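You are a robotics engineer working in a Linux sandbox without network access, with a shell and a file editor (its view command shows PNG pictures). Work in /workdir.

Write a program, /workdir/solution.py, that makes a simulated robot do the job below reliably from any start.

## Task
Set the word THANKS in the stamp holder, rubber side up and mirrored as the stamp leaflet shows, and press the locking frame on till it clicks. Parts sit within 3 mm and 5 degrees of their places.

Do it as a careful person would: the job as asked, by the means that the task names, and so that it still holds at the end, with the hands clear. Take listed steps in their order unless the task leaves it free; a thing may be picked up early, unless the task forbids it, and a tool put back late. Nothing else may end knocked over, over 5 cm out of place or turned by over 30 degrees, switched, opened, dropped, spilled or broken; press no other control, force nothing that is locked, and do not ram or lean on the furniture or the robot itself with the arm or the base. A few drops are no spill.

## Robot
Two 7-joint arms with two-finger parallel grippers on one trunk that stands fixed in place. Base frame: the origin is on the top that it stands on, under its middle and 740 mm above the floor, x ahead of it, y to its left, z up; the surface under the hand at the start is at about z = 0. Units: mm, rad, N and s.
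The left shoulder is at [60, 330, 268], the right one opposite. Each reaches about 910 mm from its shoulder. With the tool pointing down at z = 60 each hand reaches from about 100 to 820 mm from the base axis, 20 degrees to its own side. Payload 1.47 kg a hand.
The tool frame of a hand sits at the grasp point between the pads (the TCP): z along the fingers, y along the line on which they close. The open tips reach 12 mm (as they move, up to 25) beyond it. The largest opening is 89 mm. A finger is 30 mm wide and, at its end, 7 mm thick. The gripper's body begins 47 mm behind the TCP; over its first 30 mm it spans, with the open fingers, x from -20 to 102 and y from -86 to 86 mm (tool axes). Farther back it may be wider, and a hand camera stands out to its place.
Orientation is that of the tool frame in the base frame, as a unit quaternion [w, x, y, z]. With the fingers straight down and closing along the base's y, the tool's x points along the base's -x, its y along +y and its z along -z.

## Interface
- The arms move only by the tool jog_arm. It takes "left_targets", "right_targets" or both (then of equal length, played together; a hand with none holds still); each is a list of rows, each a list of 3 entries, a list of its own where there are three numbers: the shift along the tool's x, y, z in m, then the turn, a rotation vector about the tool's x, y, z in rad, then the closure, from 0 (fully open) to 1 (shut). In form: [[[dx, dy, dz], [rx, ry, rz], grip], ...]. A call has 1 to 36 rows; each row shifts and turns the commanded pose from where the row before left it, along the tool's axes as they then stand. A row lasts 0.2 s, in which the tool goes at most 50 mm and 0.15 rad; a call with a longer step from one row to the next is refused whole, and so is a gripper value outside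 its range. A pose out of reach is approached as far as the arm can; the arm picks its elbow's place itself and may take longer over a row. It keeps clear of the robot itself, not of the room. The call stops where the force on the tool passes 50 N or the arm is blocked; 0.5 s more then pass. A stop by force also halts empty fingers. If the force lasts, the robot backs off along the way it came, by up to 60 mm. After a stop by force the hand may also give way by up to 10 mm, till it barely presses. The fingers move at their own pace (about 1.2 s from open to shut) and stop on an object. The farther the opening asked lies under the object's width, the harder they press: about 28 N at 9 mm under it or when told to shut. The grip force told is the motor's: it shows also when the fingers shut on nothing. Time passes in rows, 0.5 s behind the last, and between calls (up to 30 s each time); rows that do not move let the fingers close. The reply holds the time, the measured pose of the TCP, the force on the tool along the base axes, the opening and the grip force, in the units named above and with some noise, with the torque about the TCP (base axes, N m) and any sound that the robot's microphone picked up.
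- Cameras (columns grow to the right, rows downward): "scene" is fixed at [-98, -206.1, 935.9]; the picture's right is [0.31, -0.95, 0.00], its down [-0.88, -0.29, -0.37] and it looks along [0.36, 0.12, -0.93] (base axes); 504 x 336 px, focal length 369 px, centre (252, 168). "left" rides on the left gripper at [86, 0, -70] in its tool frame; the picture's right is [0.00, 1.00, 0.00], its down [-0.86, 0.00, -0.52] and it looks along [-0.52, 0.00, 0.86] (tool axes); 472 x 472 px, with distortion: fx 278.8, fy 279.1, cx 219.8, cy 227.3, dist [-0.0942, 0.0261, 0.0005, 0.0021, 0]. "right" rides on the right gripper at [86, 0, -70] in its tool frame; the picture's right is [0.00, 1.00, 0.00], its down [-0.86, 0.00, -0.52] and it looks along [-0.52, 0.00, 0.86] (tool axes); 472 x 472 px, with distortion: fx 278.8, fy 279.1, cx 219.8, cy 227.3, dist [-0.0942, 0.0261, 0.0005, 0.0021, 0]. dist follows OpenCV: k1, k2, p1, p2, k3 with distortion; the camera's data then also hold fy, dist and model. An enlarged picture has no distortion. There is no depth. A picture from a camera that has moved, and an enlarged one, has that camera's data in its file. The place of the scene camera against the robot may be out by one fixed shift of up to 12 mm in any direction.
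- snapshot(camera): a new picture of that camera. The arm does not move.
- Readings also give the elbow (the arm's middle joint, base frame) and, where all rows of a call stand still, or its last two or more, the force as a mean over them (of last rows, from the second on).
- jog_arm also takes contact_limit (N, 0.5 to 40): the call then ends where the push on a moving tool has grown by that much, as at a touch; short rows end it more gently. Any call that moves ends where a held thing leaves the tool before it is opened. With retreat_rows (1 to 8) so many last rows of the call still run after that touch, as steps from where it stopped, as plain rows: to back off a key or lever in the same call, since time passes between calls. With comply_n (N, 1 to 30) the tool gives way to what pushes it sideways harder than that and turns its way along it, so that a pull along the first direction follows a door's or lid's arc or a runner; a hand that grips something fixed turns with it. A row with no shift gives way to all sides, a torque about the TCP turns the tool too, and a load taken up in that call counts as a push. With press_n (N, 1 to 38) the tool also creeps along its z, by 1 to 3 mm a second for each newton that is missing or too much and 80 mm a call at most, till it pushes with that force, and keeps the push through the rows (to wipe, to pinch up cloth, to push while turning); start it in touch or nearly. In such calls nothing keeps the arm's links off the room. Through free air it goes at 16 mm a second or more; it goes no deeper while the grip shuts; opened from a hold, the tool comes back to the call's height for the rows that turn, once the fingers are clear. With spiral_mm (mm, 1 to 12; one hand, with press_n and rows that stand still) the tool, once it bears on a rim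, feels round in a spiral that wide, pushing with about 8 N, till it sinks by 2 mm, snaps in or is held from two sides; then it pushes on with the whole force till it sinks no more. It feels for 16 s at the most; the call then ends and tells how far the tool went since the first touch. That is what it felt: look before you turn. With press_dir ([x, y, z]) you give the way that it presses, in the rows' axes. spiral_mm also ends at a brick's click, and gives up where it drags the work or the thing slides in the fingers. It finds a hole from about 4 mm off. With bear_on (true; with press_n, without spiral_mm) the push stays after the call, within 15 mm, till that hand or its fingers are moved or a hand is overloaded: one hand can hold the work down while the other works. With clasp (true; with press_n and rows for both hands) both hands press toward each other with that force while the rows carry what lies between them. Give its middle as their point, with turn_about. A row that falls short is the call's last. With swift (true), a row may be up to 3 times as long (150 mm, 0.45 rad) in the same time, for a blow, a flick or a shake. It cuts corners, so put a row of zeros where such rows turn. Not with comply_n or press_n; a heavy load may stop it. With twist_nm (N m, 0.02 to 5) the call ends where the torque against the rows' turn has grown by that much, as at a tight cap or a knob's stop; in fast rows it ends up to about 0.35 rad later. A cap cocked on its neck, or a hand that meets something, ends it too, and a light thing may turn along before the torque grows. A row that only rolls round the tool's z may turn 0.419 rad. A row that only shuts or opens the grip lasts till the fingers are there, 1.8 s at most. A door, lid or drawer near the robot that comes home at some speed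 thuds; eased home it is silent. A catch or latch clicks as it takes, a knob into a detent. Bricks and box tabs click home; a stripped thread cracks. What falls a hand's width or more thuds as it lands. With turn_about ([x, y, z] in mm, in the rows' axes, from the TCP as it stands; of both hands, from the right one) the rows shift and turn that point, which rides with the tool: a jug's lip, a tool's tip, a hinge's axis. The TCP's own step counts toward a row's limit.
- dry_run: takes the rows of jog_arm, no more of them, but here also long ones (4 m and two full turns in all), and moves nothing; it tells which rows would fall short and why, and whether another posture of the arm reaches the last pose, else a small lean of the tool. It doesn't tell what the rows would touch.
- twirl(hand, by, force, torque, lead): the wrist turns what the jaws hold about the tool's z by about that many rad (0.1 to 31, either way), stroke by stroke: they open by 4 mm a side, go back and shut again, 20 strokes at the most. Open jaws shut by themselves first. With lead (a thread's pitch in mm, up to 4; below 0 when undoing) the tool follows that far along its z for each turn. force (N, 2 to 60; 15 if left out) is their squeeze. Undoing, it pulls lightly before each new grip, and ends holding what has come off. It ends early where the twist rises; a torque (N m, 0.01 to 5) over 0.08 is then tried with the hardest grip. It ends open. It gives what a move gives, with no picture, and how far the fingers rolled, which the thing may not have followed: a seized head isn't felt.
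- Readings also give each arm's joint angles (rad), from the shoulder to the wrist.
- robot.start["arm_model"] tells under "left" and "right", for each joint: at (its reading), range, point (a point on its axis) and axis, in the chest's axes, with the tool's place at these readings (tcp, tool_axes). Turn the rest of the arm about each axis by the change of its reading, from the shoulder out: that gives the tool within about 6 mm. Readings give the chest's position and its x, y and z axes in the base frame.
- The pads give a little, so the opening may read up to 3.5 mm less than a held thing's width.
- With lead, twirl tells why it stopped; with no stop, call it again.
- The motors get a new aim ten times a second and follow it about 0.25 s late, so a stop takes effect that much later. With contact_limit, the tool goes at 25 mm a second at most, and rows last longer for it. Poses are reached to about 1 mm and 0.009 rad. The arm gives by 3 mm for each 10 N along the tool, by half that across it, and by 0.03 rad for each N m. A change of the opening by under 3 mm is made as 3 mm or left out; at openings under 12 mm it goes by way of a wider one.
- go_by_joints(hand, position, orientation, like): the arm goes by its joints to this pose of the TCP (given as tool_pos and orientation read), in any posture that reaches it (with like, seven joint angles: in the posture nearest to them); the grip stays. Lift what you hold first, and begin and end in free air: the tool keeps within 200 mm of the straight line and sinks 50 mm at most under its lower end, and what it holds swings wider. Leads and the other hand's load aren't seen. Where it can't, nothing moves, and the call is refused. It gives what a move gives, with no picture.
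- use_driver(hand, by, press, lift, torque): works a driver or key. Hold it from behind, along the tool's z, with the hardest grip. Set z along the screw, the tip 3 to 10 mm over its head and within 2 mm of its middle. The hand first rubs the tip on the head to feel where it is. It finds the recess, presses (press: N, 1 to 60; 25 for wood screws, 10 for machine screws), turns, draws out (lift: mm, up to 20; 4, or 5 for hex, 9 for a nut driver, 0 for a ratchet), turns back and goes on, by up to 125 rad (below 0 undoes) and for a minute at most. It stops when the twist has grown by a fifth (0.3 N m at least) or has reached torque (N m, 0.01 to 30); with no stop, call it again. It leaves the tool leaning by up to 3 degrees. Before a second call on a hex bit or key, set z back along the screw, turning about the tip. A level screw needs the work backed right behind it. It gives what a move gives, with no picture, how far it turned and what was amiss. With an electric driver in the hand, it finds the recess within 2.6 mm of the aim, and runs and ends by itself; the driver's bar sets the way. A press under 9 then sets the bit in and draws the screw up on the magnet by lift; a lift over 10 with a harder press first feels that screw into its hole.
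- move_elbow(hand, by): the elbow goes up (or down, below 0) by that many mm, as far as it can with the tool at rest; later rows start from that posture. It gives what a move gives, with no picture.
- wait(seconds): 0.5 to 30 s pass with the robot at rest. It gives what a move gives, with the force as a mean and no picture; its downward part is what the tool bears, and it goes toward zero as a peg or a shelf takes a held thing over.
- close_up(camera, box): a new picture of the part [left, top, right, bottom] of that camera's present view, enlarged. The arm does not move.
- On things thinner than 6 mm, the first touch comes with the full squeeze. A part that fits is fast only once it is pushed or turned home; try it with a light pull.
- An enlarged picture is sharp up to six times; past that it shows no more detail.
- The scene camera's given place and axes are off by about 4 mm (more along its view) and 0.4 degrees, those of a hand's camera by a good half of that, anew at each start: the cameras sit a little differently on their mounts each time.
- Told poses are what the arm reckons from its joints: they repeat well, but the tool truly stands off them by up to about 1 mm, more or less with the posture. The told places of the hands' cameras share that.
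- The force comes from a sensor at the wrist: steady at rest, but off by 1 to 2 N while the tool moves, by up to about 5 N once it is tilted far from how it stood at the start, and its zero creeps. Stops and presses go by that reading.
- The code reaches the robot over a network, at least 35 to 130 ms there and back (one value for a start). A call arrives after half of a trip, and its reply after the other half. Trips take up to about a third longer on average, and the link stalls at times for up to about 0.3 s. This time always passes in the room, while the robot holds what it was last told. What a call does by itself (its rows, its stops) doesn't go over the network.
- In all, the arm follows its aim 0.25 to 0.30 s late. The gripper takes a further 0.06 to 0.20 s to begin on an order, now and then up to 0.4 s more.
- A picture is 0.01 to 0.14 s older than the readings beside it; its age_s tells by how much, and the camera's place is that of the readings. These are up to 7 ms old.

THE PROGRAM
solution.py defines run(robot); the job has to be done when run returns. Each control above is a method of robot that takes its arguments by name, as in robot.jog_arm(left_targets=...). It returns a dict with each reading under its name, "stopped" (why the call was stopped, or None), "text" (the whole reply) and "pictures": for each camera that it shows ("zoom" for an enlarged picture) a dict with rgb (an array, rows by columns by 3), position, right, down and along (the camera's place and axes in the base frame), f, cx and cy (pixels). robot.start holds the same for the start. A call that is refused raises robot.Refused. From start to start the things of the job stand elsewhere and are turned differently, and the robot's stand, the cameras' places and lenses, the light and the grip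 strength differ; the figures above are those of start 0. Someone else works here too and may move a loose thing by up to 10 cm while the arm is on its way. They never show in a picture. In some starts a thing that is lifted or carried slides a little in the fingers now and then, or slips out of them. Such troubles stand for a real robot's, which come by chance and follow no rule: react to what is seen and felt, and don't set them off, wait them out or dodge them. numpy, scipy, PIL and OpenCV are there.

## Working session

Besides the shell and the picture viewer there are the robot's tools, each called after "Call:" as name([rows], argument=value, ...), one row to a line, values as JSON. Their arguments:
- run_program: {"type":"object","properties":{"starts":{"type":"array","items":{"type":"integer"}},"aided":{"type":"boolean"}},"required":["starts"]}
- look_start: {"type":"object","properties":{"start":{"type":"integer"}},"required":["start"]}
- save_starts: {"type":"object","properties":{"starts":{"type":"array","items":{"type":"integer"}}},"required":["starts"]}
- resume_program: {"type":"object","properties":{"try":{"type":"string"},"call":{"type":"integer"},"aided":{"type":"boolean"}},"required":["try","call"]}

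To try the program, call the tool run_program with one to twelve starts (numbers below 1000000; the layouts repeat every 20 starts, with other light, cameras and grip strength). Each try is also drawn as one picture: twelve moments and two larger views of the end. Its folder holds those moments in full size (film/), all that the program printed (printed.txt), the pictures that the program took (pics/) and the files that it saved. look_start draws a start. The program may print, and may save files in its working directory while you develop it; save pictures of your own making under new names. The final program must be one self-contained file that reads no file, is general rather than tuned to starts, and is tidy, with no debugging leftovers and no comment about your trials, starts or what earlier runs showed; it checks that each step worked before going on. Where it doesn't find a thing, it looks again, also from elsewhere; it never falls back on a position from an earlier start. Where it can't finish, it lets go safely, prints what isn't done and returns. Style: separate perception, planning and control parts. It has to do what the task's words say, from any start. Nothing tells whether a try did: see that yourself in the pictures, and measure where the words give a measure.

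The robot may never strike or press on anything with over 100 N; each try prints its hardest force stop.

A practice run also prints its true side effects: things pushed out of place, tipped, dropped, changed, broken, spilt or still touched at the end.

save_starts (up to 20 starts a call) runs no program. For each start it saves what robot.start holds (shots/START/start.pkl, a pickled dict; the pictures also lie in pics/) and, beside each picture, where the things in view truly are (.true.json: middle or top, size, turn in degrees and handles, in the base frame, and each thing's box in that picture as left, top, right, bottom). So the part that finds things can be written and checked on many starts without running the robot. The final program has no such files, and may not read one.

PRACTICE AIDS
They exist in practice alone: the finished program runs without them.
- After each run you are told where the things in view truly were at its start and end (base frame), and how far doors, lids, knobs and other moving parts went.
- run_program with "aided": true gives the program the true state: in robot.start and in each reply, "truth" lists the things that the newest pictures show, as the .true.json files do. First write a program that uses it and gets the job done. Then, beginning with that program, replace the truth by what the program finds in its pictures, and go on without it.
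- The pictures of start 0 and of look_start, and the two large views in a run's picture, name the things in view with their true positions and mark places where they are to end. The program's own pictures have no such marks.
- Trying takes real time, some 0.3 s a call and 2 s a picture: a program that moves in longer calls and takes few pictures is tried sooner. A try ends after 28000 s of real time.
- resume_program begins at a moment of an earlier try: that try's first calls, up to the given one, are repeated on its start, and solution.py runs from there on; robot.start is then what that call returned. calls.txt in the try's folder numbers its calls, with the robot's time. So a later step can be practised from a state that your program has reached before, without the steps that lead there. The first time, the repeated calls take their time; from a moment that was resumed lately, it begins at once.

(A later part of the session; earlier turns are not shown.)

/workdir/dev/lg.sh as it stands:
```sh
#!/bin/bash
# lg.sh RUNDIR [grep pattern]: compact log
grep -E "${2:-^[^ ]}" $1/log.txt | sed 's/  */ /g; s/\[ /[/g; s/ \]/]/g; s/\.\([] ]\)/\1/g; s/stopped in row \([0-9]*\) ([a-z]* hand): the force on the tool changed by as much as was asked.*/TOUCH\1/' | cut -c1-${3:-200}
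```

```bash
cd /workdir/runs; ../dev/lg.sh $(ls -d 01* | tail -1) | tail -n +9 | cut -c1-110
```

```text
survey {'T': array([222., -118., 28]), 'H': array([370., -145., 28]), 'A': array([292., -157., 28]), 'N': arra
hover T insert right tip [1.58 0 16.93] tool z [-0 -0.09 -1] [221.44 -118.62 10] [0.29 0] 0.92
held [1.62 0.35 -2.49] [-0.06 -1.41 0.18] 0.90 [0.18 0.04 0.24]
no route right [309.34 -60.38 104.62]
MISHAP the pocket is out of reach
no route right [311.97 143.71 90.62]
no route right [311.95 144.4 90.62]
no route right [309.27 145.85 90.62]
no route right [308.68 145.49 90.62]
no route right [308.25 144.95 90.62]
no route right [308.03 144.29 90.62]
no route right [308.05 143.6 90.62]
no route right [308.3 142.96 90.62]
no route right [308.76 142.44 90.62]
no route right [309.37 142.11 90.62]
no route right [310.06 142.01 90.62]
no route right [310.73 142.15 90.62]
MISHAP no free place is in reach
no route right [311.32 142.51 90.62]
no route right [311.75 143.05 90.62]
no route right [177.37 82.11 80.62]
no route right [176.76 82.44 80.62]
no route right [178.06 82.01 80.62]
no route right [176.3 82.96 80.62]
no route right [178.73 82.15 80.62]
no route right [176.05 83.6 80.62]
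no route right [309.94 145.99 90.62]
no route right [176.25 144.95 80.62]
no route right [176.03 144.29 80.62]
no route right [176.05 143.6 80.62]
MISHAP no free place is in reach
no route right [176.3 142.96 80.62]
no route right [176.76 142.44 80.62]
no route right [177.37 142.11 80.62]
no route right [178.06 142.01 80.62]
no route right [178.73 142.15 80.62]
no route right [179.32 142.51 80.62]
no route right [179.75 143.05 80.62]
no route right [179.97 143.71 80.62]
no route right [179.32 82.51 80.62]
no route right [129.37 106.11 80.62]
no route right [130.06 106.01 80.62]
no route right [128.76 106.44 80.62]
MISHAP no free place is in reach
no route right [130.73 106.15 80.62]
no route right [128.3 106.96 80.62]
no route right [131.32 106.51 80.62]
no route right [176.03 84.29 80.62]
no route right [176.68 145.49 80.62]
no route right [128.05 107.6 80.62]
no route right [165.37 22.11 80.62]
no route right [371.97 143.71 90.62]
no route right [369.94 145.99 90.62]
no route right [369.27 145.85 90.62]
no route right [368.68 145.49 90.62]
no route right [368.25 144.95 90.62]
MISHAP no free place is in reach
```

```bash
cd /workdir/dev; ls; wc -l src/*.py; cat src/p1_base.py
```

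```text
a.png
b.png
base0.py
build.sh
col.py
col2.py
col3.py
data.py
dims.py
e1.py
exp.sh
fix.pkl
letters.pkl
lg.sh
m0.png
m1.png
mont.py
ov.py
sol.py
src
t2.py
t3.py
t4.py
t5.py
t_find.py
t_hover.py
t_peg.py
t_plan.py
  303 src/p1_base.py
  178 src/p2_fit.py
  243 src/p3_find.py
   45 src/p4_scene.py
  411 src/p5_plan.py
  134 src/p6_control.py
  421 src/p7_job.py
   15 src/p9_dev.py
 1750 total
"""Set THANKS in the stamp holder, mirrored as the leaflet shows, and click the locking frame on.

Parts of the program: geometry, the kit, perception, planning, control, the job.
Lengths are in mm, angles in rad, poses are 4 x 4 matrices in the base frame.
"""
import collections
import functools
import heapq
import itertools
import math
from dataclasses import dataclass, field

import cv2
import numpy as np
from scipy.optimize import least_squares
from scipy.spatial.transform import Rotation

# ======================================================================================
# Geometry
# ======================================================================================

X, Y, Z = np.eye(3)
DEG = np.pi / 180


def turn(vector):
    """The rotation matrix of a rotation vector."""
    x, y, z = map(float, vector)
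    angle = math.sqrt(x * x + y * y + z * z) + 1e-12
    a, b = math.sin(angle) / angle, 2 * (math.sin(angle / 2) / angle) ** 2
    return np.array([[1 - b * (y * y + z * z), b * x * y - a * z, b * x * z + a * y],
                     [b * x * y + a * z, 1 - b * (x * x + z * z), b * y * z - a * x],
                     [b * x * z - a * y, b * y * z + a * x, 1 - b * (x * x + y * y)]])


def turn_vector(matrix):
    return Rotation.from_matrix(matrix[:3, :3]).as_rotvec()


def pose(axes=None, at=(0, 0, 0)):
    result = np.eye(4)
    if axes is not None:
        result[:3, :3] = axes
    result[:3, 3] = at
    return result


def level_pose(x, y, z, yaw):
    return pose(turn(Z * yaw), (x, y, z))


def shifted(start, shift):
    return pose(start[:3, :3], start[:3, 3] + shift)


def inverse(a):
    return pose(a[:3, :3].T, -a[:3, :3].T @ a[:3, 3])


def apply(a, points):
    return np.asarray(points, float) @ a[:3, :3].T + a[:3, 3]


def unit(vector):
    return vector / (np.linalg.norm(vector, axis=-1, keepdims=True) + 1e-12)


def wrap(angle):
    return (angle + np.pi) % (2 * np.pi) - np.pi


def heading(vector):
    return float(np.arctan2(vector[1], vector[0]))


def angle_between(a, b):
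    return float(np.arccos(np.clip(unit(a) @ unit(b), -1, 1)))


def blend(a, b, share):
    return pose(a[:3, :3] @ turn(share * turn_vector(inverse(a) @ b)), a[:3, 3] + share * (b[:3, 3] - a[:3, 3]))


def gap(a, b):
    """Distance and angle between two poses."""
    return np.linalg.norm(a[:3, 3] - b[:3, 3]), np.linalg.norm(turn_vector(inverse(a) @ b))


class Box:
    """A cuboid, given by two corners in a frame of its own."""

    def __init__(self, low, high, frame=None):
        low, high = np.array(low, float), np.array(high, float)
        self.half = np.abs(high - low) / 2
        self.pose = (np.eye(4) if frame is None else frame) @ pose(at=(low + high) / 2)

    def placed(self, frame, grown=0.0):
        return Box(-self.half - grown, self.half + grown, frame @ self.pose)

    def distance(self, points):
        excess = np.abs(apply(inverse(self.pose), points)) - self.half
        return np.linalg.norm(np.maximum(excess, 0), axis=-1) + np.minimum(excess.max(-1), 0)

    def hides(self, points, eye):
        """Whether the box lies between the eye and each point."""
        local = inverse(self.pose)
        start = apply(local, points)
        way = apply(local, eye) - start
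        way[np.abs(way) < 1e-9] = 1e-9
        a, b = (-self.half - start) / way, (self.half - start) / way
        enter, leave = np.minimum(a, b).max(-1), np.maximum(a, b).min(-1)
        return (enter < leave) & (leave > 0) & (enter < 1)

    def corners(self):
        return apply(self.pose, np.array(list(itertools.product((-1, 1), repeat=3))) * self.half)

    def skin(self, step):
        """Points on the surface, at most a step apart."""
        ticks = [np.linspace(-h, h, int(np.ceil(2 * h / step)) + 1) for h in self.half]
        grid = np.stack(np.meshgrid(*ticks), -1).reshape(-1, 3)
        return apply(self.pose, grid[(np.abs(grid) > self.half - 1e-6).any(1)])


class Shape:
    """A solid as boxes, and as the edges that a camera sees of it.

    Each edge point has a direction and the normals of the two faces that meet in it. It shows when
    the number of these faces that look at the eye lies in its range. With light_top, the first
    face is lighter than what lies beyond the edge.
    """

    RIDGE, OUTLINE, GROOVE = (1, 2), (1, 1), (2, 2)

    def __init__(self, step, light_top=False):
        self.step, self.light_top = step, light_top
        self.boxes = []
        self.table = np.zeros((0, 14))

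    def line(self, start, end, face_a, face_b, shows):
        start, end = np.array(start, float), np.array(end, float)
        count = max(2, int(round(np.linalg.norm(end - start) / self.step)))
        points = start + np.outer((np.arange(count) + 0.5) / count, end - start)
        rest = np.r_[unit(end - start), face_a, face_b, shows]
        self.table = np.vstack([self.table, np.hstack([points, np.tile(rest, (count, 1))])])

    def ring(self, half, z, radius, face, shows, middle=(0, 0), sides=(X, -X, Y, -Y), outward=1):
        """The straight parts of a level rectangle with rounded corners."""
        half = np.r_[half, 0]
        for side in sides:
            along = np.cross(Z, side)
            centre = np.r_[middle, z] + side * half
            reach = along * (np.abs(along) @ half - radius - 0.3)
            self.line(centre - reach, centre + reach, face, outward * side, shows)

    def uprights(self, half, low, high, radius, middle=(0, 0)):
        """The outlines of the four rounded upright corners of a prism."""
        for angle in (np.arange(12) + 0.5) * np.pi / 6:
            out, before, after = (turn(Z * (angle + d)) @ X for d in (0, -np.pi / 12, np.pi / 12))
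            foot = np.r_[middle, 0] + np.sign(out) * (np.r_[half, 0] - radius) * (1, 1, 0) + radius * out
            self.line(foot + Z * (low + 0.5), foot + Z * (high - 0.5), before, after, self.OUTLINE)

    def block(self, half, low, high, middle=(0, 0)):
        self.boxes.append(Box(np.r_[np.subtract(middle, half), low], np.r_[np.add(middle, half), high]))

    def edges_seen(self, eye):
        """Points, directions and outward directions of the edges that show from an eye in the shape's frame."""
        points = self.table[:, :3]
        view = eye - points
        facing = sum(np.einsum('ij,ij->i', self.table[:, k:k + 3], view) > 0 for k in (6, 9))
        rows = self.table[(facing >= self.table[:, 12]) & (facing <= self.table[:, 13])]
        for box in self.boxes:
            rows = rows[~box.placed(np.eye(4), -0.45).hides(rows[:, :3], eye)]
        return rows[:, :3], rows[:, 3:6], rows[:, 9:12]

    def solids(self, at, grown=0.0):
        return [box.placed(at, grown) for box in self.boxes]


# ======================================================================================
# The kit
# ======================================================================================
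# Each part's frame lies in the middle of its underside, z up. A peg's letter has its top
# toward +y. The holder's x runs along the row toward the word's first letter.

WORD = 'THANKS'
BOARD_HALF, MAT_TOP, RAIL_WIDTH, RAIL_TOP = (220.0, 115.0), 10.0, 12.5, 28.0
PEG_FOOT, PEG_BODY, PEG_PAD = (10.0, 12.0), (10.0, 9.0), (8.8, 7.8)
PEG_SHOULDER, PEG_BODY_TOP, PEG_PAD_TOP, PEG_HEIGHT = 11.6, 33.0, 34.2, 35.6
HOLDER_HALF, HOLDER_HEIGHT = (83.8, 23.0), 22.0
POCKET_HALF, POCKET_PITCH, POCKET_DEPTH = (10.3, 12.3), 23.1, 12.0
FRAME_HALF, FRAME_WINDOW = (88.0, 23.0), (68.3, 9.5)
FRAME_TAB, FRAME_HEIGHT = 10.0, 16.0
LEAFLET_HALF_WIDTH, LEAFLET_DEPTH, LEAFLET_HEIGHT, LEAFLET_LEAN = 210.0, 195.0, 265.0, 28 * DEG

MAT_COLOUR, WOOD_COLOUR, POCKET_COLOUR = (87, 105, 96), (165, 132, 93), (80, 63, 44)
PAPER_COLOUR, TABLE_COLOUR = (195, 195, 195), (167, 155, 134)
# Each peg's paint: its hue, the leeway in hue, and the saturations between which a pixel comes to count.
PAINTS = {'T': (4, 22, 0.18, 0.30), 'H': (83, 12, 0.55, 0.75), 'A': (177, 18, 0.30, 0.42),
          'N': (-116, 20, 0.35, 0.50), 'K': (61, 12, 0.66, 0.80), 'S': (-62, 24, 0.25, 0.38)}

STROKE_WIDTH = 2.35
_S_HALF = [(-3.9, 3.9), (-2.2, 5.2), (0, 5.5), (2.4, 5.1), (3.8, 3.9), (4.1, 2.6), (3.0, 1.0), (0, 0)]
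STROKES = {
    'T': [[(-5, 5.5), (5, 5.5)], [(0, 5.5), (0, -5.5)]],
    'H': [[(-4.5, -5.5), (-4.5, 5.5)], [(4.5, -5.5), (4.5, 5.5)], [(-4.5, 0), (4.5, 0)]],
    'A': [[(-5, -5.5), (0, 5.5), (5, -5.5)], [(-3.5, -2.4), (3.5, -2.4)]],
    'N': [[(-4.5, 5.5), (-4.5, -5.5), (4.5, 5.5), (4.5, -5.5)]],
    'K': [[(4, -5.5), (4, 5.5)], [(4, -0.8), (-4.5, 5.5)], [(1.2, 1.1), (-4.7, -5.5)]],
    'S': [_S_HALF, [(-x, -y) for x, y in _S_HALF]],
}
SAME_UPSIDE_DOWN = 'HNS'


def pocket_x(index):
    return (2.5 - index) * POCKET_PITCH


def seat(letter):
    """A letter's place in the holder's frame."""
    return pose(at=(pocket_x(WORD.index(letter)), 0, HOLDER_HEIGHT - POCKET_DEPTH))


def make_peg():
    shape = Shape(1.0)
    shape.block(PEG_FOOT, 0, PEG_SHOULDER)
    shape.block(PEG_BODY, PEG_SHOULDER, PEG_BODY_TOP)
    shape.block(PEG_PAD, PEG_BODY_TOP, PEG_HEIGHT - 0.5)
    shape.ring(PEG_FOOT, 0, 1.2, -Z, Shape.RIDGE)
    shape.ring(PEG_FOOT, PEG_SHOULDER, 1.2, Z, Shape.RIDGE, sides=(Y, -Y))
    shape.ring(PEG_BODY, PEG_SHOULDER, 1.2, Z, Shape.GROOVE, sides=(Y, -Y))
    shape.ring(PEG_BODY, PEG_BODY_TOP, 1.2, Z, Shape.RIDGE)
    shape.ring(PEG_PAD, PEG_BODY_TOP, 1.0, Z, Shape.GROOVE)
    shape.ring(PEG_PAD, PEG_PAD_TOP, 1.0, Z, Shape.OUTLINE)
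    shape.uprights(PEG_FOOT, 0, PEG_SHOULDER, 1.2)
    shape.uprights(PEG_BODY, PEG_SHOULDER, PEG_BODY_TOP, 1.2)
    return shape


def make_holder():
    shape = Shape(2.0, light_top=True)
    shape.block(HOLDER_HALF, 0, HOLDER_HEIGHT)
    shape.ring(HOLDER_HALF, HOLDER_HEIGHT, 3.0, Z, Shape.RIDGE)
    for index in range(len(WORD)):
        shape.ring(POCKET_HALF, HOLDER_HEIGHT, 0.5, Z, Shape.RIDGE, (pocket_x(index), 0), outward=-1)
    return shape


def make_row():
    """The heads of the pegs when all are seated, in the holder's frame."""
    shape, floor = Shape(1.5), HOLDER_HEIGHT - POCKET_DEPTH
    for index in range(len(WORD)):
        middle = (pocket_x(index), 0)
        shape.block(PEG_BODY, HOLDER_HEIGHT, floor + PEG_BODY_TOP, middle)
        shape.block(PEG_PAD, floor + PEG_BODY_TOP, floor + PEG_PAD_TOP, middle)
        shape.ring(PEG_BODY, floor + PEG_BODY_TOP, 1.2, Z, Shape.RIDGE, middle)
        shape.ring(PEG_PAD, floor + PEG_BODY_TOP, 1.0, Z, Shape.GROOVE, middle)
        shape.ring(PEG_PAD, floor + PEG_PAD_TOP, 1.0, Z, Shape.OUTLINE, middle)
    return shape


def make_frame():
    shape = Shape(2.0, light_top=True)
    rail = (FRAME_HALF[1] - FRAME_WINDOW[1]) / 2
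    end = (FRAME_HALF[0] - FRAME_WINDOW[0]) / 2
    for sign in (-1, 1):
        shape.block((FRAME_HALF[0], rail), FRAME_TAB, FRAME_HEIGHT, (0, sign * (FRAME_HALF[1] - rail)))
        shape.block((end, FRAME_HALF[1]), FRAME_TAB, FRAME_HEIGHT, (sign * (FRAME_HALF[0] - end), 0))
        shape.block((1.8, 13), 0, FRAME_TAB, (sign * (FRAME_HALF[0] - 1.8), 0))
    shape.ring(FRAME_HALF, FRAME_HEIGHT, 3.0, Z, Shape.RIDGE)
    shape.ring(FRAME_HALF, FRAME_TAB, 3.0, -Z, Shape.OUTLINE)
    shape.ring(FRAME_WINDOW, FRAME_HEIGHT, 0.5, Z, Shape.RIDGE, outward=-1)
    shape.ring(FRAME_WINDOW, FRAME_TAB, 0.5, -Z, Shape.OUTLINE, outward=-1)
    return shape


def make_board():
    shape = Shape(5.0)
    shape.block(BOARD_HALF, 0, MAT_TOP)
    mat_half = (BOARD_HALF[0] - RAIL_WIDTH, BOARD_HALF[1])
    shape.ring(mat_half, MAT_TOP, 0, Z, Shape.RIDGE, sides=(Y, -Y))
    shape.ring(mat_half, MAT_TOP, 0, Z, Shape.GROOVE, sides=(X, -X), outward=-1)
    for sign in (-1, 1):
        half, middle = (RAIL_WIDTH / 2, BOARD_HALF[1]), (sign * (BOARD_HALF[0] - RAIL_WIDTH / 2), 0)
        shape.block(half, MAT_TOP, RAIL_TOP, middle)
        shape.ring(half, RAIL_TOP, 0, Z, Shape.RIDGE, middle, sides=(X, -X))
    return shape


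def make_leaflet():
    """The leaflet on its stand; its frame lies in the middle of its lower edge, y away from the robot."""
    shape = Shape(5.0)
    for top in np.linspace(0, LEAFLET_HEIGHT, 19)[1:]:
        front = (top - LEAFLET_HEIGHT / 18) * np.tan(LEAFLET_LEAN)
        shape.boxes.append(Box((-LEAFLET_HALF_WIDTH, front, 0), (LEAFLET_HALF_WIDTH, LEAFLET_DEPTH, top)))
    return shape


PEG, HOLDER, ROW, FRAME = make_peg(), make_holder(), make_row(), make_frame()
BOARD, LEAFLET = make_board(), make_leaflet()
PEG_MIDDLE = np.array([0, 0, PEG_HEIGHT / 2])
PEG_CORNERS = np.vstack([box.corners() for box in PEG.boxes])
FRAME_SEAT = pose(at=(0, 0, HOLDER_HEIGHT - FRAME_TAB))
HALF_TURN = pose(turn(Z * np.pi))
```

```bash
cd /workdir/dev; cat src/p5_plan.py
```

```text
# ======================================================================================
# Planning
# ======================================================================================

DOWN = np.diag([1.0, -1.0, -1.0])
WIDEST, FINGER_HALF_WIDTH, FINGER_LENGTH = 89.0, 15.0, 37.0
WORKER, HELPER = 'right', 'left'
CARRY_HEIGHT = 120.0
# By how much the fingers open wider than a part, and what that costs.
SPARE_OPENINGS = ((14, 0), (9, 8))


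def tool_axes(azimuth, tilt=0.0):
    """Fingers down, the camera's side toward an azimuth; a tilt lifts the camera."""
    return turn(Z * azimuth) @ DOWN @ turn(Y * tilt)


def lean_and_azimuth(axes):
    """A tool's orientation as a turn about the vertical followed by a lean away from it."""
    lean = unit(np.cross(-Z, axes[:, 2])) * angle_between(-Z, axes[:, 2])
    return lean, heading(turn(-lean) @ axes[:, 0])


def finger_reach(opening):
    return float(np.interp(opening, (38, 46, 67, WIDEST), (25, 23.2, 19.5, 12)))


def finger_boxes(opening):
    tip, half, wide = finger_reach(opening), opening / 2, FINGER_HALF_WIDTH
    steps = ((7, 0, 8), (13, 8, FINGER_LENGTH), (24, FINGER_LENGTH, 62))
    return [Box((-wide, side * half, tip - near), (wide, side * (half + thick), tip - far))
            for side in (-1, 1) for thick, near, far in steps]


class ArmModel:
    """An arm's joints and the room that its hand takes."""

    SPARE_ANGLE = 0.2

    def __init__(self, model, chest, mount):
        self.zero, self.range = np.array(model['at']), np.array(model['range'])
        self.points, self.axes = apply(chest, model['point']), np.array(model['axis']) @ chest[:3, :3].T
        self.tool = chest @ pose(np.transpose(model['tool_axes']), model['tcp'])
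        self.shoulder = self.points[0]
        self.mount = mount
        self.body = [Box((-24, -64, -100), (27, 64, -45)), Box((-42, -52, -240), (42, 52, -100)),
                     Box((-66, -30, -125), (-36, 30, -83)), Box((20, -22, -105), (mount[0, 3], 22, -72)),
                     Box((-18, -18, -30), (18, 18, 5), mount)]

    def forward(self, joints):
        """The tool's pose, and a point on each joint's axis with that axis."""
        rotation, shift, points, axes = np.eye(3), np.zeros(3), [], []
        for angle, point, axis in zip(joints - self.zero, self.points, self.axes):
            points.append(rotation @ point + shift)
            axes.append(rotation @ axis)
            rotation = rotation @ turn(axis * angle)
            shift = points[-1] - rotation @ point
        return pose(rotation, shift) @ self.tool, np.array(points), np.array(axes)

    def solve(self, target, joints):
        """Joint angles for a tool pose, with the elbow upright, reached from the given ones; or None."""
        joints = np.array(joints, float)
        for _ in range(25):
            tool, points, axes = self.forward(joints)
            miss = np.r_[(target[:3, 3] - tool[:3, 3]) / 300, turn_vector(target[:3, :3] @ tool[:3, :3].T),
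                         -0.15 * joints[2]]
            slope = np.vstack([np.cross(axes, tool[:3, 3] - points).T / 300, axes.T, 0.15 * np.eye(7)[2]])
            step = np.linalg.solve(slope.T @ slope + 1e-3 * np.eye(7), slope.T @ miss)
            joints += step / max(1.0, np.abs(step).max() / 0.6)
            if np.abs(miss[:6]).max() < 0.01 and np.abs(step).max() < 0.05:
                return joints
        return None

    def strain(self, joints):
        """0 for an easy posture, rising toward a joint's end or a straight wrist, and infinite beyond."""
        if joints is None:
            return np.inf
        spare = min((joints - self.range[:, 0]).min(), (self.range[:, 1] - joints).min(), joints[5])
        return np.inf if spare < self.SPARE_ANGLE else max(0.0, 0.6 - spare)

    def posture(self, target):
        seed = self.zero.copy()
        seed[0] += self.axes[0, 2] * (heading(target[:3, 3] - self.shoulder) - heading(self.tool[:3, 3] - self.shoulder))
        tool, _, axes = self.forward(seed)
        seed[6] += axes[6, 2] * wrap(lean_and_azimuth(target[:3, :3])[1] - lean_and_azimuth(tool[:3, :3])[1])
        joints = self.solve(target, seed)
        if joints is not None:
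            joints[6] = wrap(joints[6])
        return joints

    @functools.lru_cache(maxsize=None)
    def skin(self, opening):
        """Points on the hand, and for each by how many grades it needs more room than a fingertip."""
        fingers = np.vstack([box.skin(3 if box.pose[2, 3] > -15 else 7) for box in finger_boxes(opening)])
        body = np.vstack([box.skin(13) for box in self.body])
        return np.vstack([fingers, body]), np.repeat((0, 2), (len(fingers), len(body)))

    def limbs(self, joints):
        """Points around the forearm and the wrist."""
        points = self.forward(joints)[1]
        middles = np.vstack([np.linspace(points[3], points[4], 7)[3:], points[6]])
        return (middles[:, None] + 60 * unit(np.array(list(itertools.product((-1, 0, 1), repeat=3))))).reshape(-1, 3)


class Relief:
    """The height of the obstacles over the table, swollen by each of several margins (its grades)."""

    MARGINS = (1.5, 3, 5, 7.5, 10, 13)
    CORNER, SIZE = np.array([-100, -650]), np.array([800, 1300])

    def __init__(self, boxes, columns):
        heights = np.zeros(self.SIZE[::-1], np.float32)
        outlines = [(corners[:, 2].max(), corners[:, :2]) for corners in (box.corners() for box in boxes)]
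        circle = np.array([turn(Z * angle)[:2, 0] for angle in np.arange(24) * np.pi / 12])
        outlines += [(top, middle[:2] + radius * circle) for middle, radius, top in columns]
        for top, outline in sorted(outlines, key=lambda pair: pair[0]):
            cv2.fillConvexPoly(heights, cv2.convexHull(np.int32(np.round(16 * (outline - self.CORNER)))), top, shift=4)
        self.layers, swollen = [], 0
        for margin in self.MARGINS:
            size = 2 * (int(margin) - swollen) + 1
            heights, swollen = cv2.dilate(heights, cv2.getStructuringElement(cv2.MORPH_ELLIPSE, (size, size))), int(margin)
            self.layers.append(heights + margin)
        self.layers = np.array(self.layers)

    def clear(self, points, grades):
        cells = np.clip(np.rint(points[:, :2] - self.CORNER).astype(int), 0, self.SIZE - 1)
        return bool((points[:, 2] >= self.layers[grades, cells[:, 1], cells[:, 0]]).all())

    def crowding(self, points, extra_grades):
        """0 where the points have ample room, more where they have little, and infinite where they have none."""
        for grade, cost in enumerate((np.inf, 18.0, 10.0, 4.0)):
            if not self.clear(points, grade + extra_grades):
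                return cost
        return 0.0


def cheapest_first(options, extra_cost):
    """Go through (cost, option) pairs by their cost plus an extra one, which is worked out only when needed."""
    heap = [(cost, index, False) for index, (cost, _) in enumerate(options)]
    heapq.heapify(heap)
    while heap:
        cost, index, complete = heapq.heappop(heap)
        if complete:
            yield options[index][1]
        elif np.isfinite(extra := extra_cost(options[index][1])):
            heapq.heappush(heap, (cost + extra, index, True))


@dataclass
class Grasp:
    """A way to take a part: the tool's pose in the part's frame, the width gripped and the opening before."""
    hand: str
    tool: np.ndarray
    width: float
    opening: float


def squared(part_in_tool):
    """A part's pose in the tool once the fingers have shut on it and pushed it square and to their middle."""
    axes = part_in_tool[:3, :3]
    across = axes[:, np.abs(axes[1]).argmax()]
    across = across * np.sign(across[1])
    pads = pose(at=(0, 0, 20))
    result = pads @ pose(turn(unit(np.cross(across, Y)) * angle_between(across, Y))) @ inverse(pads) @ part_in_tool
    return shifted(result, -Y * result[1, 3])


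@functools.lru_cache(maxsize=None)
def peg_grips(spin, pitch):
    """The places for fingers that come to a peg from one direction, as (cost, tool pose, width).

    Angles are in degrees. The cost grows as the pads cover less of the peg.
    """
    axes = tool_axes(spin * DEG, pitch * DEG)
    closing = int(spin % 180 == 0)

    def face(half, low, high):
        ticks = np.arange(0.5 - half[1 - closing], half[1 - closing]), np.arange(low + 0.5, high)
        across, up = (part.ravel() for part in np.meshgrid(*ticks))
        return (np.outer(across, np.eye(3)[1 - closing]) + np.outer(up, Z) - PEG_MIDDLE) @ axes

    foot, body = face(PEG_FOOT, 0, PEG_SHOULDER), face(PEG_BODY, PEG_SHOULDER, PEG_BODY_TOP)
    grips = []
    for across, depth in itertools.product(np.arange(-22.5, 23, 3), np.arange(-11, 11, 2)):
        def covered(points, margin=0.0):
            return ((np.abs(points[:, 0] - across) < FINGER_HALF_WIDTH + margin) & (points[:, 2] < depth + margin)).sum()

        if not closing:
            width, area = 2 * PEG_BODY[0], covered(foot) + covered(body)
        elif covered(foot, 3.0):
            width, area = 2 * PEG_FOOT[1], 0.6 * covered(foot)
        else:
            width, area = 2 * PEG_BODY[1], covered(body)
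        if area >= 50:
            at = PEG_MIDDLE + axes @ (across, 0, depth - finger_reach(width))
            grips.append((3000 / min(area, 320) + 0.1 * abs(across), pose(axes, at), width))
    return grips


class Planner:
    """Chooses grasps, places to set a peg down, and ways through the air."""

    BEYOND_VIEW = [Box((-100, 470, 0), (700, 650, 130)), Box((450, -650, 0), (700, -450, 110))]

    def __init__(self, scene, models):
        self.scene, self.models = scene, models
        self.columns = [(np.zeros(2), 48, 300)]
        for model in models.values():
            self.columns += [(model.shoulder, 64, 15), (model.shoulder, 52, 300)]
        self.ruled_out = []
        self.arm_costs = {}

    def relief(self, without=()):
        return Relief(self.BEYOND_VIEW + self.scene.solids(without), self.columns)

    def rule_out(self, hand, tool):
        self.ruled_out.append((hand, tool))

    def hand_cost(self, hand, tool, opening, relief):
        points, grades = self.models[hand].skin(round(opening))
        return relief.crowding(apply(tool, points), grades)

    def arm_cost(self, hand, tool, relief):
        """What it costs the arm to hold its tool in a pose; poses that are much alike share one answer."""
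        key = (hand, *np.round(tool[:3, :3].ravel() * 12), *np.round(tool[:3, 3] / 25))
        if key not in self.arm_costs:
            model = self.models[hand]
            joints = model.posture(tool)
            strain = model.strain(joints)
            self.arm_costs[key] = 30 * strain if np.isfinite(strain) and relief.clear(model.limbs(joints), -1) else np.inf
        return self.arm_costs[key]

    def pose_cost(self, hand, tool, opening, relief):
        cost = self.hand_cost(hand, tool, opening, relief)
        if cost == np.inf or any(hand == other_hand and np.less(gap(tool, other), (12, 9 * DEG)).all()
                                 for other_hand, other in self.ruled_out):
            return np.inf
        return cost + self.arm_cost(hand, tool, relief)

    def grasps_for_pocket(self, letter, peg):
        """Grasps with which a standing peg goes straight into its pocket, the best first.

        The fingers close across the row, and the camera looks at the pocket from the row's empty side.
        """
        if not stands(peg):
            return
        relief = self.relief([letter])
        options = [(cost + 0.4 * abs(pitch) + tight, Grasp(WORKER, tool, width, width + spare))
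                   for spin in self.pocket_spins(letter) for pitch in range(-15, 26, 5)
                   for cost, tool, width in peg_grips(spin, pitch) for spare, tight in SPARE_OPENINGS
                   if width == 2 * PEG_BODY[1] and cost < 30]

        def extra_cost(grasp):
            seen = self.foot_seen(grasp.tool)
            if seen < 0.55 or self.room_in_row(letter, grasp.tool) < 2.2:
                return np.inf
            return 25 * (1 - seen) + self.pose_cost(WORKER, peg @ grasp.tool, grasp.opening, relief)

        yield from cheapest_first(options, extra_cost)

    def foot_seen(self, tool):
        """How much of a held peg's foot the camera sees past the fingers; it is what the peg is aimed by."""
        side = np.sign(tool[0, 0]) * PEG_FOOT[0]
        edge = apply(inverse(tool), np.linspace((side, PEG_FOOT[1], 0), (side, PEG_FOOT[1], PEG_SHOULDER), 12))
        edge[:, 1] = np.abs(edge[:, 1])
        eye = self.models[WORKER].mount[:3, 3] * (1, 0, 1)
        return 1 - np.any([box.hides(edge, eye) for box in finger_boxes(2 * PEG_BODY[1])], axis=0).mean()

    def room_in_row(self, letter, tool):
        """The least gap from the fingers to the holder and the seated pegs, with the held peg in its pocket."""
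        at = self.seated_pose(letter, tool) @ tool
        points, grades = self.models[WORKER].skin(round(2 * PEG_BODY[1]))
        points = apply(at, points[grades == 0])
        others = [self.scene.holder @ seat(other) for other in self.scene.seated]
        boxes = HOLDER.solids(self.scene.holder) + [PEG.solids(other)[1] for other in others]
        return min(box.distance(points).min() for box in boxes)

    @staticmethod
    def pocket_spins(letter):
        return (0, 180) if letter in SAME_UPSIDE_DOWN else (180,)

    def seated_pose(self, letter, tool):
        """A peg's pose in its pocket; one that reads the same upside down goes in the way that suits the grasp."""
        at = self.scene.holder @ seat(letter)
        return at @ HALF_TURN if letter in SAME_UPSIDE_DOWN and tool[0, 0] > 0 else at

    def grasps_for_moving(self, letter, peg, upright):
        """Grasps with which a peg can be moved to a free place, to stand or else to lie there, the best first."""
        relief, spots, options = self.relief([letter]), self.free_spots(letter), []
        for spin, pitch, hand in itertools.product((0, 90, 180, 270), range(-180, 180, 5), self.models):
            axes = tool_axes(spin * DEG, pitch * DEG)
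            rest = self.rest_for(axes, upright)
            turned = [peg[:3, :3] @ axes, rest @ axes]
            leans = [angle_between(option[:, 2], -Z) for option in turned]
            if abs(turned[0][2, 1]) > 0.4 or max(leans) > 76 * DEG:
                continue
            points, grades = self.models[hand].skin(30)
            sags = [(points @ option[2] - np.take(Relief.MARGINS, grades + 1)).min() for option in turned]
            ends = (shifted(peg, -Z * lowest_of(peg)), resting(rest, np.zeros(3), 0.0))
            effort = 12 * np.square(leans).sum() + 25 * (hand == HELPER)
            for cost, tool, width in peg_grips(spin, pitch):
                if min(at[2] @ tool[:, 3] + sag for at, sag in zip(ends, sags)) > 0:
                    options += [(cost + effort + tight, Grasp(hand, tool, width, width + spare))
                                for spare, tight in SPARE_OPENINGS]
        misses = collections.Counter()
        for grasp in cheapest_first(options, lambda g: self.pose_cost(g.hand, peg @ g.tool, g.opening, relief)):
            kind = (grasp.hand, *np.round(grasp.tool[:3, :3].ravel(), 2))
            if misses[kind] < 2 and next(self.places(letter, grasp, upright, relief, spots), None) is not None:
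                yield grasp
            else:
                misses[kind] += 1

    @staticmethod
    def rest_for(axes, upright):
        """How a peg that is held with these tool axes can rest with the tool leaning least."""
        if upright:
            return UPRIGHT
        lying = ON_SIDE if abs(axes[1, 1]) > 0.7 else ON_SHOULDER
        return min((lying, lying @ HALF_TURN[:3, :3]), key=lambda rest: rest[2] @ axes[:, 2])

    def free_spots(self, letter):
        """Flat places with nothing near and well apart from each other, as (cost, point)."""
        grid = np.stack(np.meshgrid(np.arange(130, 460, 12), np.arange(-372, 375, 12), [0.0]), -1).reshape(-1, 3)
        levels = [self.scene.levels_under(grid + 24 * (turn(Z * a) @ X)) for a in np.arange(8) * np.pi / 4]
        grid[:, 2] = np.max(levels, axis=0)
        others = self.scene.solids([letter, BOARD]) + BOARD.solids(self.scene.board)[1:]
        free = np.min([box.distance(grid + 14 * Z) for box in others]
                      + [np.linalg.norm(grid[:, :2] - middle[:2], axis=1) - radius - 50
                         for middle, radius, _ in self.columns], axis=0)
        costs = 0.4 * np.maximum(0, 60 - free) + 0.04 * np.linalg.norm(grid[:, :2] - (270, -40), axis=1)
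        costs[(np.ptp(levels, axis=0) > 0.5) | (grid[:, 2] > MAT_TOP + 1) | (free < 34)] = np.inf
        spots = []
        while np.isfinite(costs.min()):
            spots.append((costs.min(), grid[costs.argmin()]))
            costs[np.linalg.norm(grid - spots[-1][1], axis=1) < 50] = np.inf
        return spots

    def places(self, letter, grasp, upright, relief=None, spots=None):
        """Poses in which a held peg can be set down and is then easy to take again, the best first."""
        relief, spots = relief or self.relief([letter]), spots or self.free_spots(letter)
        rest = resting(self.rest_for(grasp.tool[:3, :3], upright), np.zeros(3), 0.0)
        options = [(cost, level_pose(*point, yaw) @ rest) for cost, point in spots for yaw in np.arange(0, 360, 20) * DEG]
        if upright:
            retakes = [pose(tool_axes(spin * DEG), (4.5 * np.cos(spin * DEG), 0, 48)) for spin in self.pocket_spins(letter)]
        else:
            axes = tool_axes(90 * DEG * round(heading(rest[2, :2]) / (90 * DEG)) + np.pi, 65 * DEG)
            retakes = [inverse(rest) @ pose(rest[:3, :3] @ axes, apply(rest, (0, 0, 36)) + 24 * Z)]

        def extra_cost(at):
            cost = self.pose_cost(grasp.hand, at @ grasp.tool, grasp.width + 10, relief)
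            return cost if cost == np.inf else cost + min(self.pose_cost(WORKER, at @ tool, 34, relief) for tool in retakes)

        yield from cheapest_first(options, extra_cost)

    def grasps_for_frame(self, frame):
        """Grasps across the frame's long sides, with the camera toward the end that goes over the last letter."""
        relief, width = self.relief([FRAME]), 2 * FRAME_HALF[1]
        spin = 0 if frame[:3, 0] @ self.scene.holder[:3, 0] < 0 else np.pi
        height = FRAME_TAB + 0.3 + finger_reach(width)
        options = [(0.4 * abs(along) + tight + 20 * turned,
                    Grasp(WORKER, pose(tool_axes(spin + turned), (along, 0, height)), width, width + spare))
                   for along in range(-48, 49, 12) for spare, tight in SPARE_OPENINGS for turned in (0, np.pi)]
        yield from cheapest_first(options, lambda g: self.pose_cost(g.hand, frame @ g.tool, g.opening, relief))

    def routes(self, hand, start, joints, goal, opening, load):
        """Ways from one pose to another: up, across and down. load holds points of what is carried."""
        model, relief = self.models[hand], self.relief()
        points = np.vstack([model.skin(round(opening))[0], load])
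        short = wrap(lean_and_azimuth(goal[:3, :3])[1] - lean_and_azimuth(start[:3, :3])[1])
        twists = (short, short - np.sign(short) * 2 * np.pi)
        for via, rise, twist in itertools.product((None, (290, 0)), (0, 35, 80, 140), twists):
            floor = CARRY_HEIGHT + rise
            first, last = (shifted(at, Z * max(0.0, floor - at[2, 3])) for at in (start, goal))
            across = sweep(first, last, twist, via)
            route = line(start, first) + across + line(last, goal)
            if all(relief.clear(apply(at, points), 3) for at in across) and self.followed(model, joints, route, relief):
                yield route

    @staticmethod
    def followed(model, joints, route, relief):
        """Whether the joints can follow a route without winding the wrist to its end."""
        for at in route:
            joints = model.solve(at, joints)
            if joints is None or np.abs(joints[[4, 6]]).max() > model.range[6, 1] - 0.1:
                return False
            if not relief.clear(model.limbs(joints), 0):
                return False
        return True


ROW_SHIFT, ROW_TURN = 36.0, 0.125


def line(start, end, step=ROW_SHIFT):
    """Poses from a start to an end, in steps that fit a row each."""
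    distance, angle = gap(start, end)
    count = int(np.ceil(max(distance / step, angle / ROW_TURN) - 1e-6))
    return [blend(start, end, (index + 1) / count) for index in range(count)]


def sweep(start, end, twist, via=None):
    """Poses from a start to an end, turning about the vertical by a given angle, if need be by way of a point."""
    (lean, azimuth), (end_lean, _) = lean_and_azimuth(start[:3, :3]), lean_and_azimuth(end[:3, :3])
    a, b = start[:3, 3], end[:3, 3]
    bulge = np.zeros(3) if via is None else np.r_[via - (a + b)[:2] / 2, 0]
    length = np.linalg.norm(b - a) + 4 * np.linalg.norm(bulge)
    count = max(1, int(np.ceil(max(length / ROW_SHIFT, (abs(twist) + np.linalg.norm(end_lean - lean)) / ROW_TURN))))
    return [pose(turn(lean + (end_lean - lean) * t) @ tool_axes(azimuth + twist * t),
                 a + (b - a) * t + bulge * 4 * t * (1 - t)) for t in np.arange(1, count + 1) / count]
```

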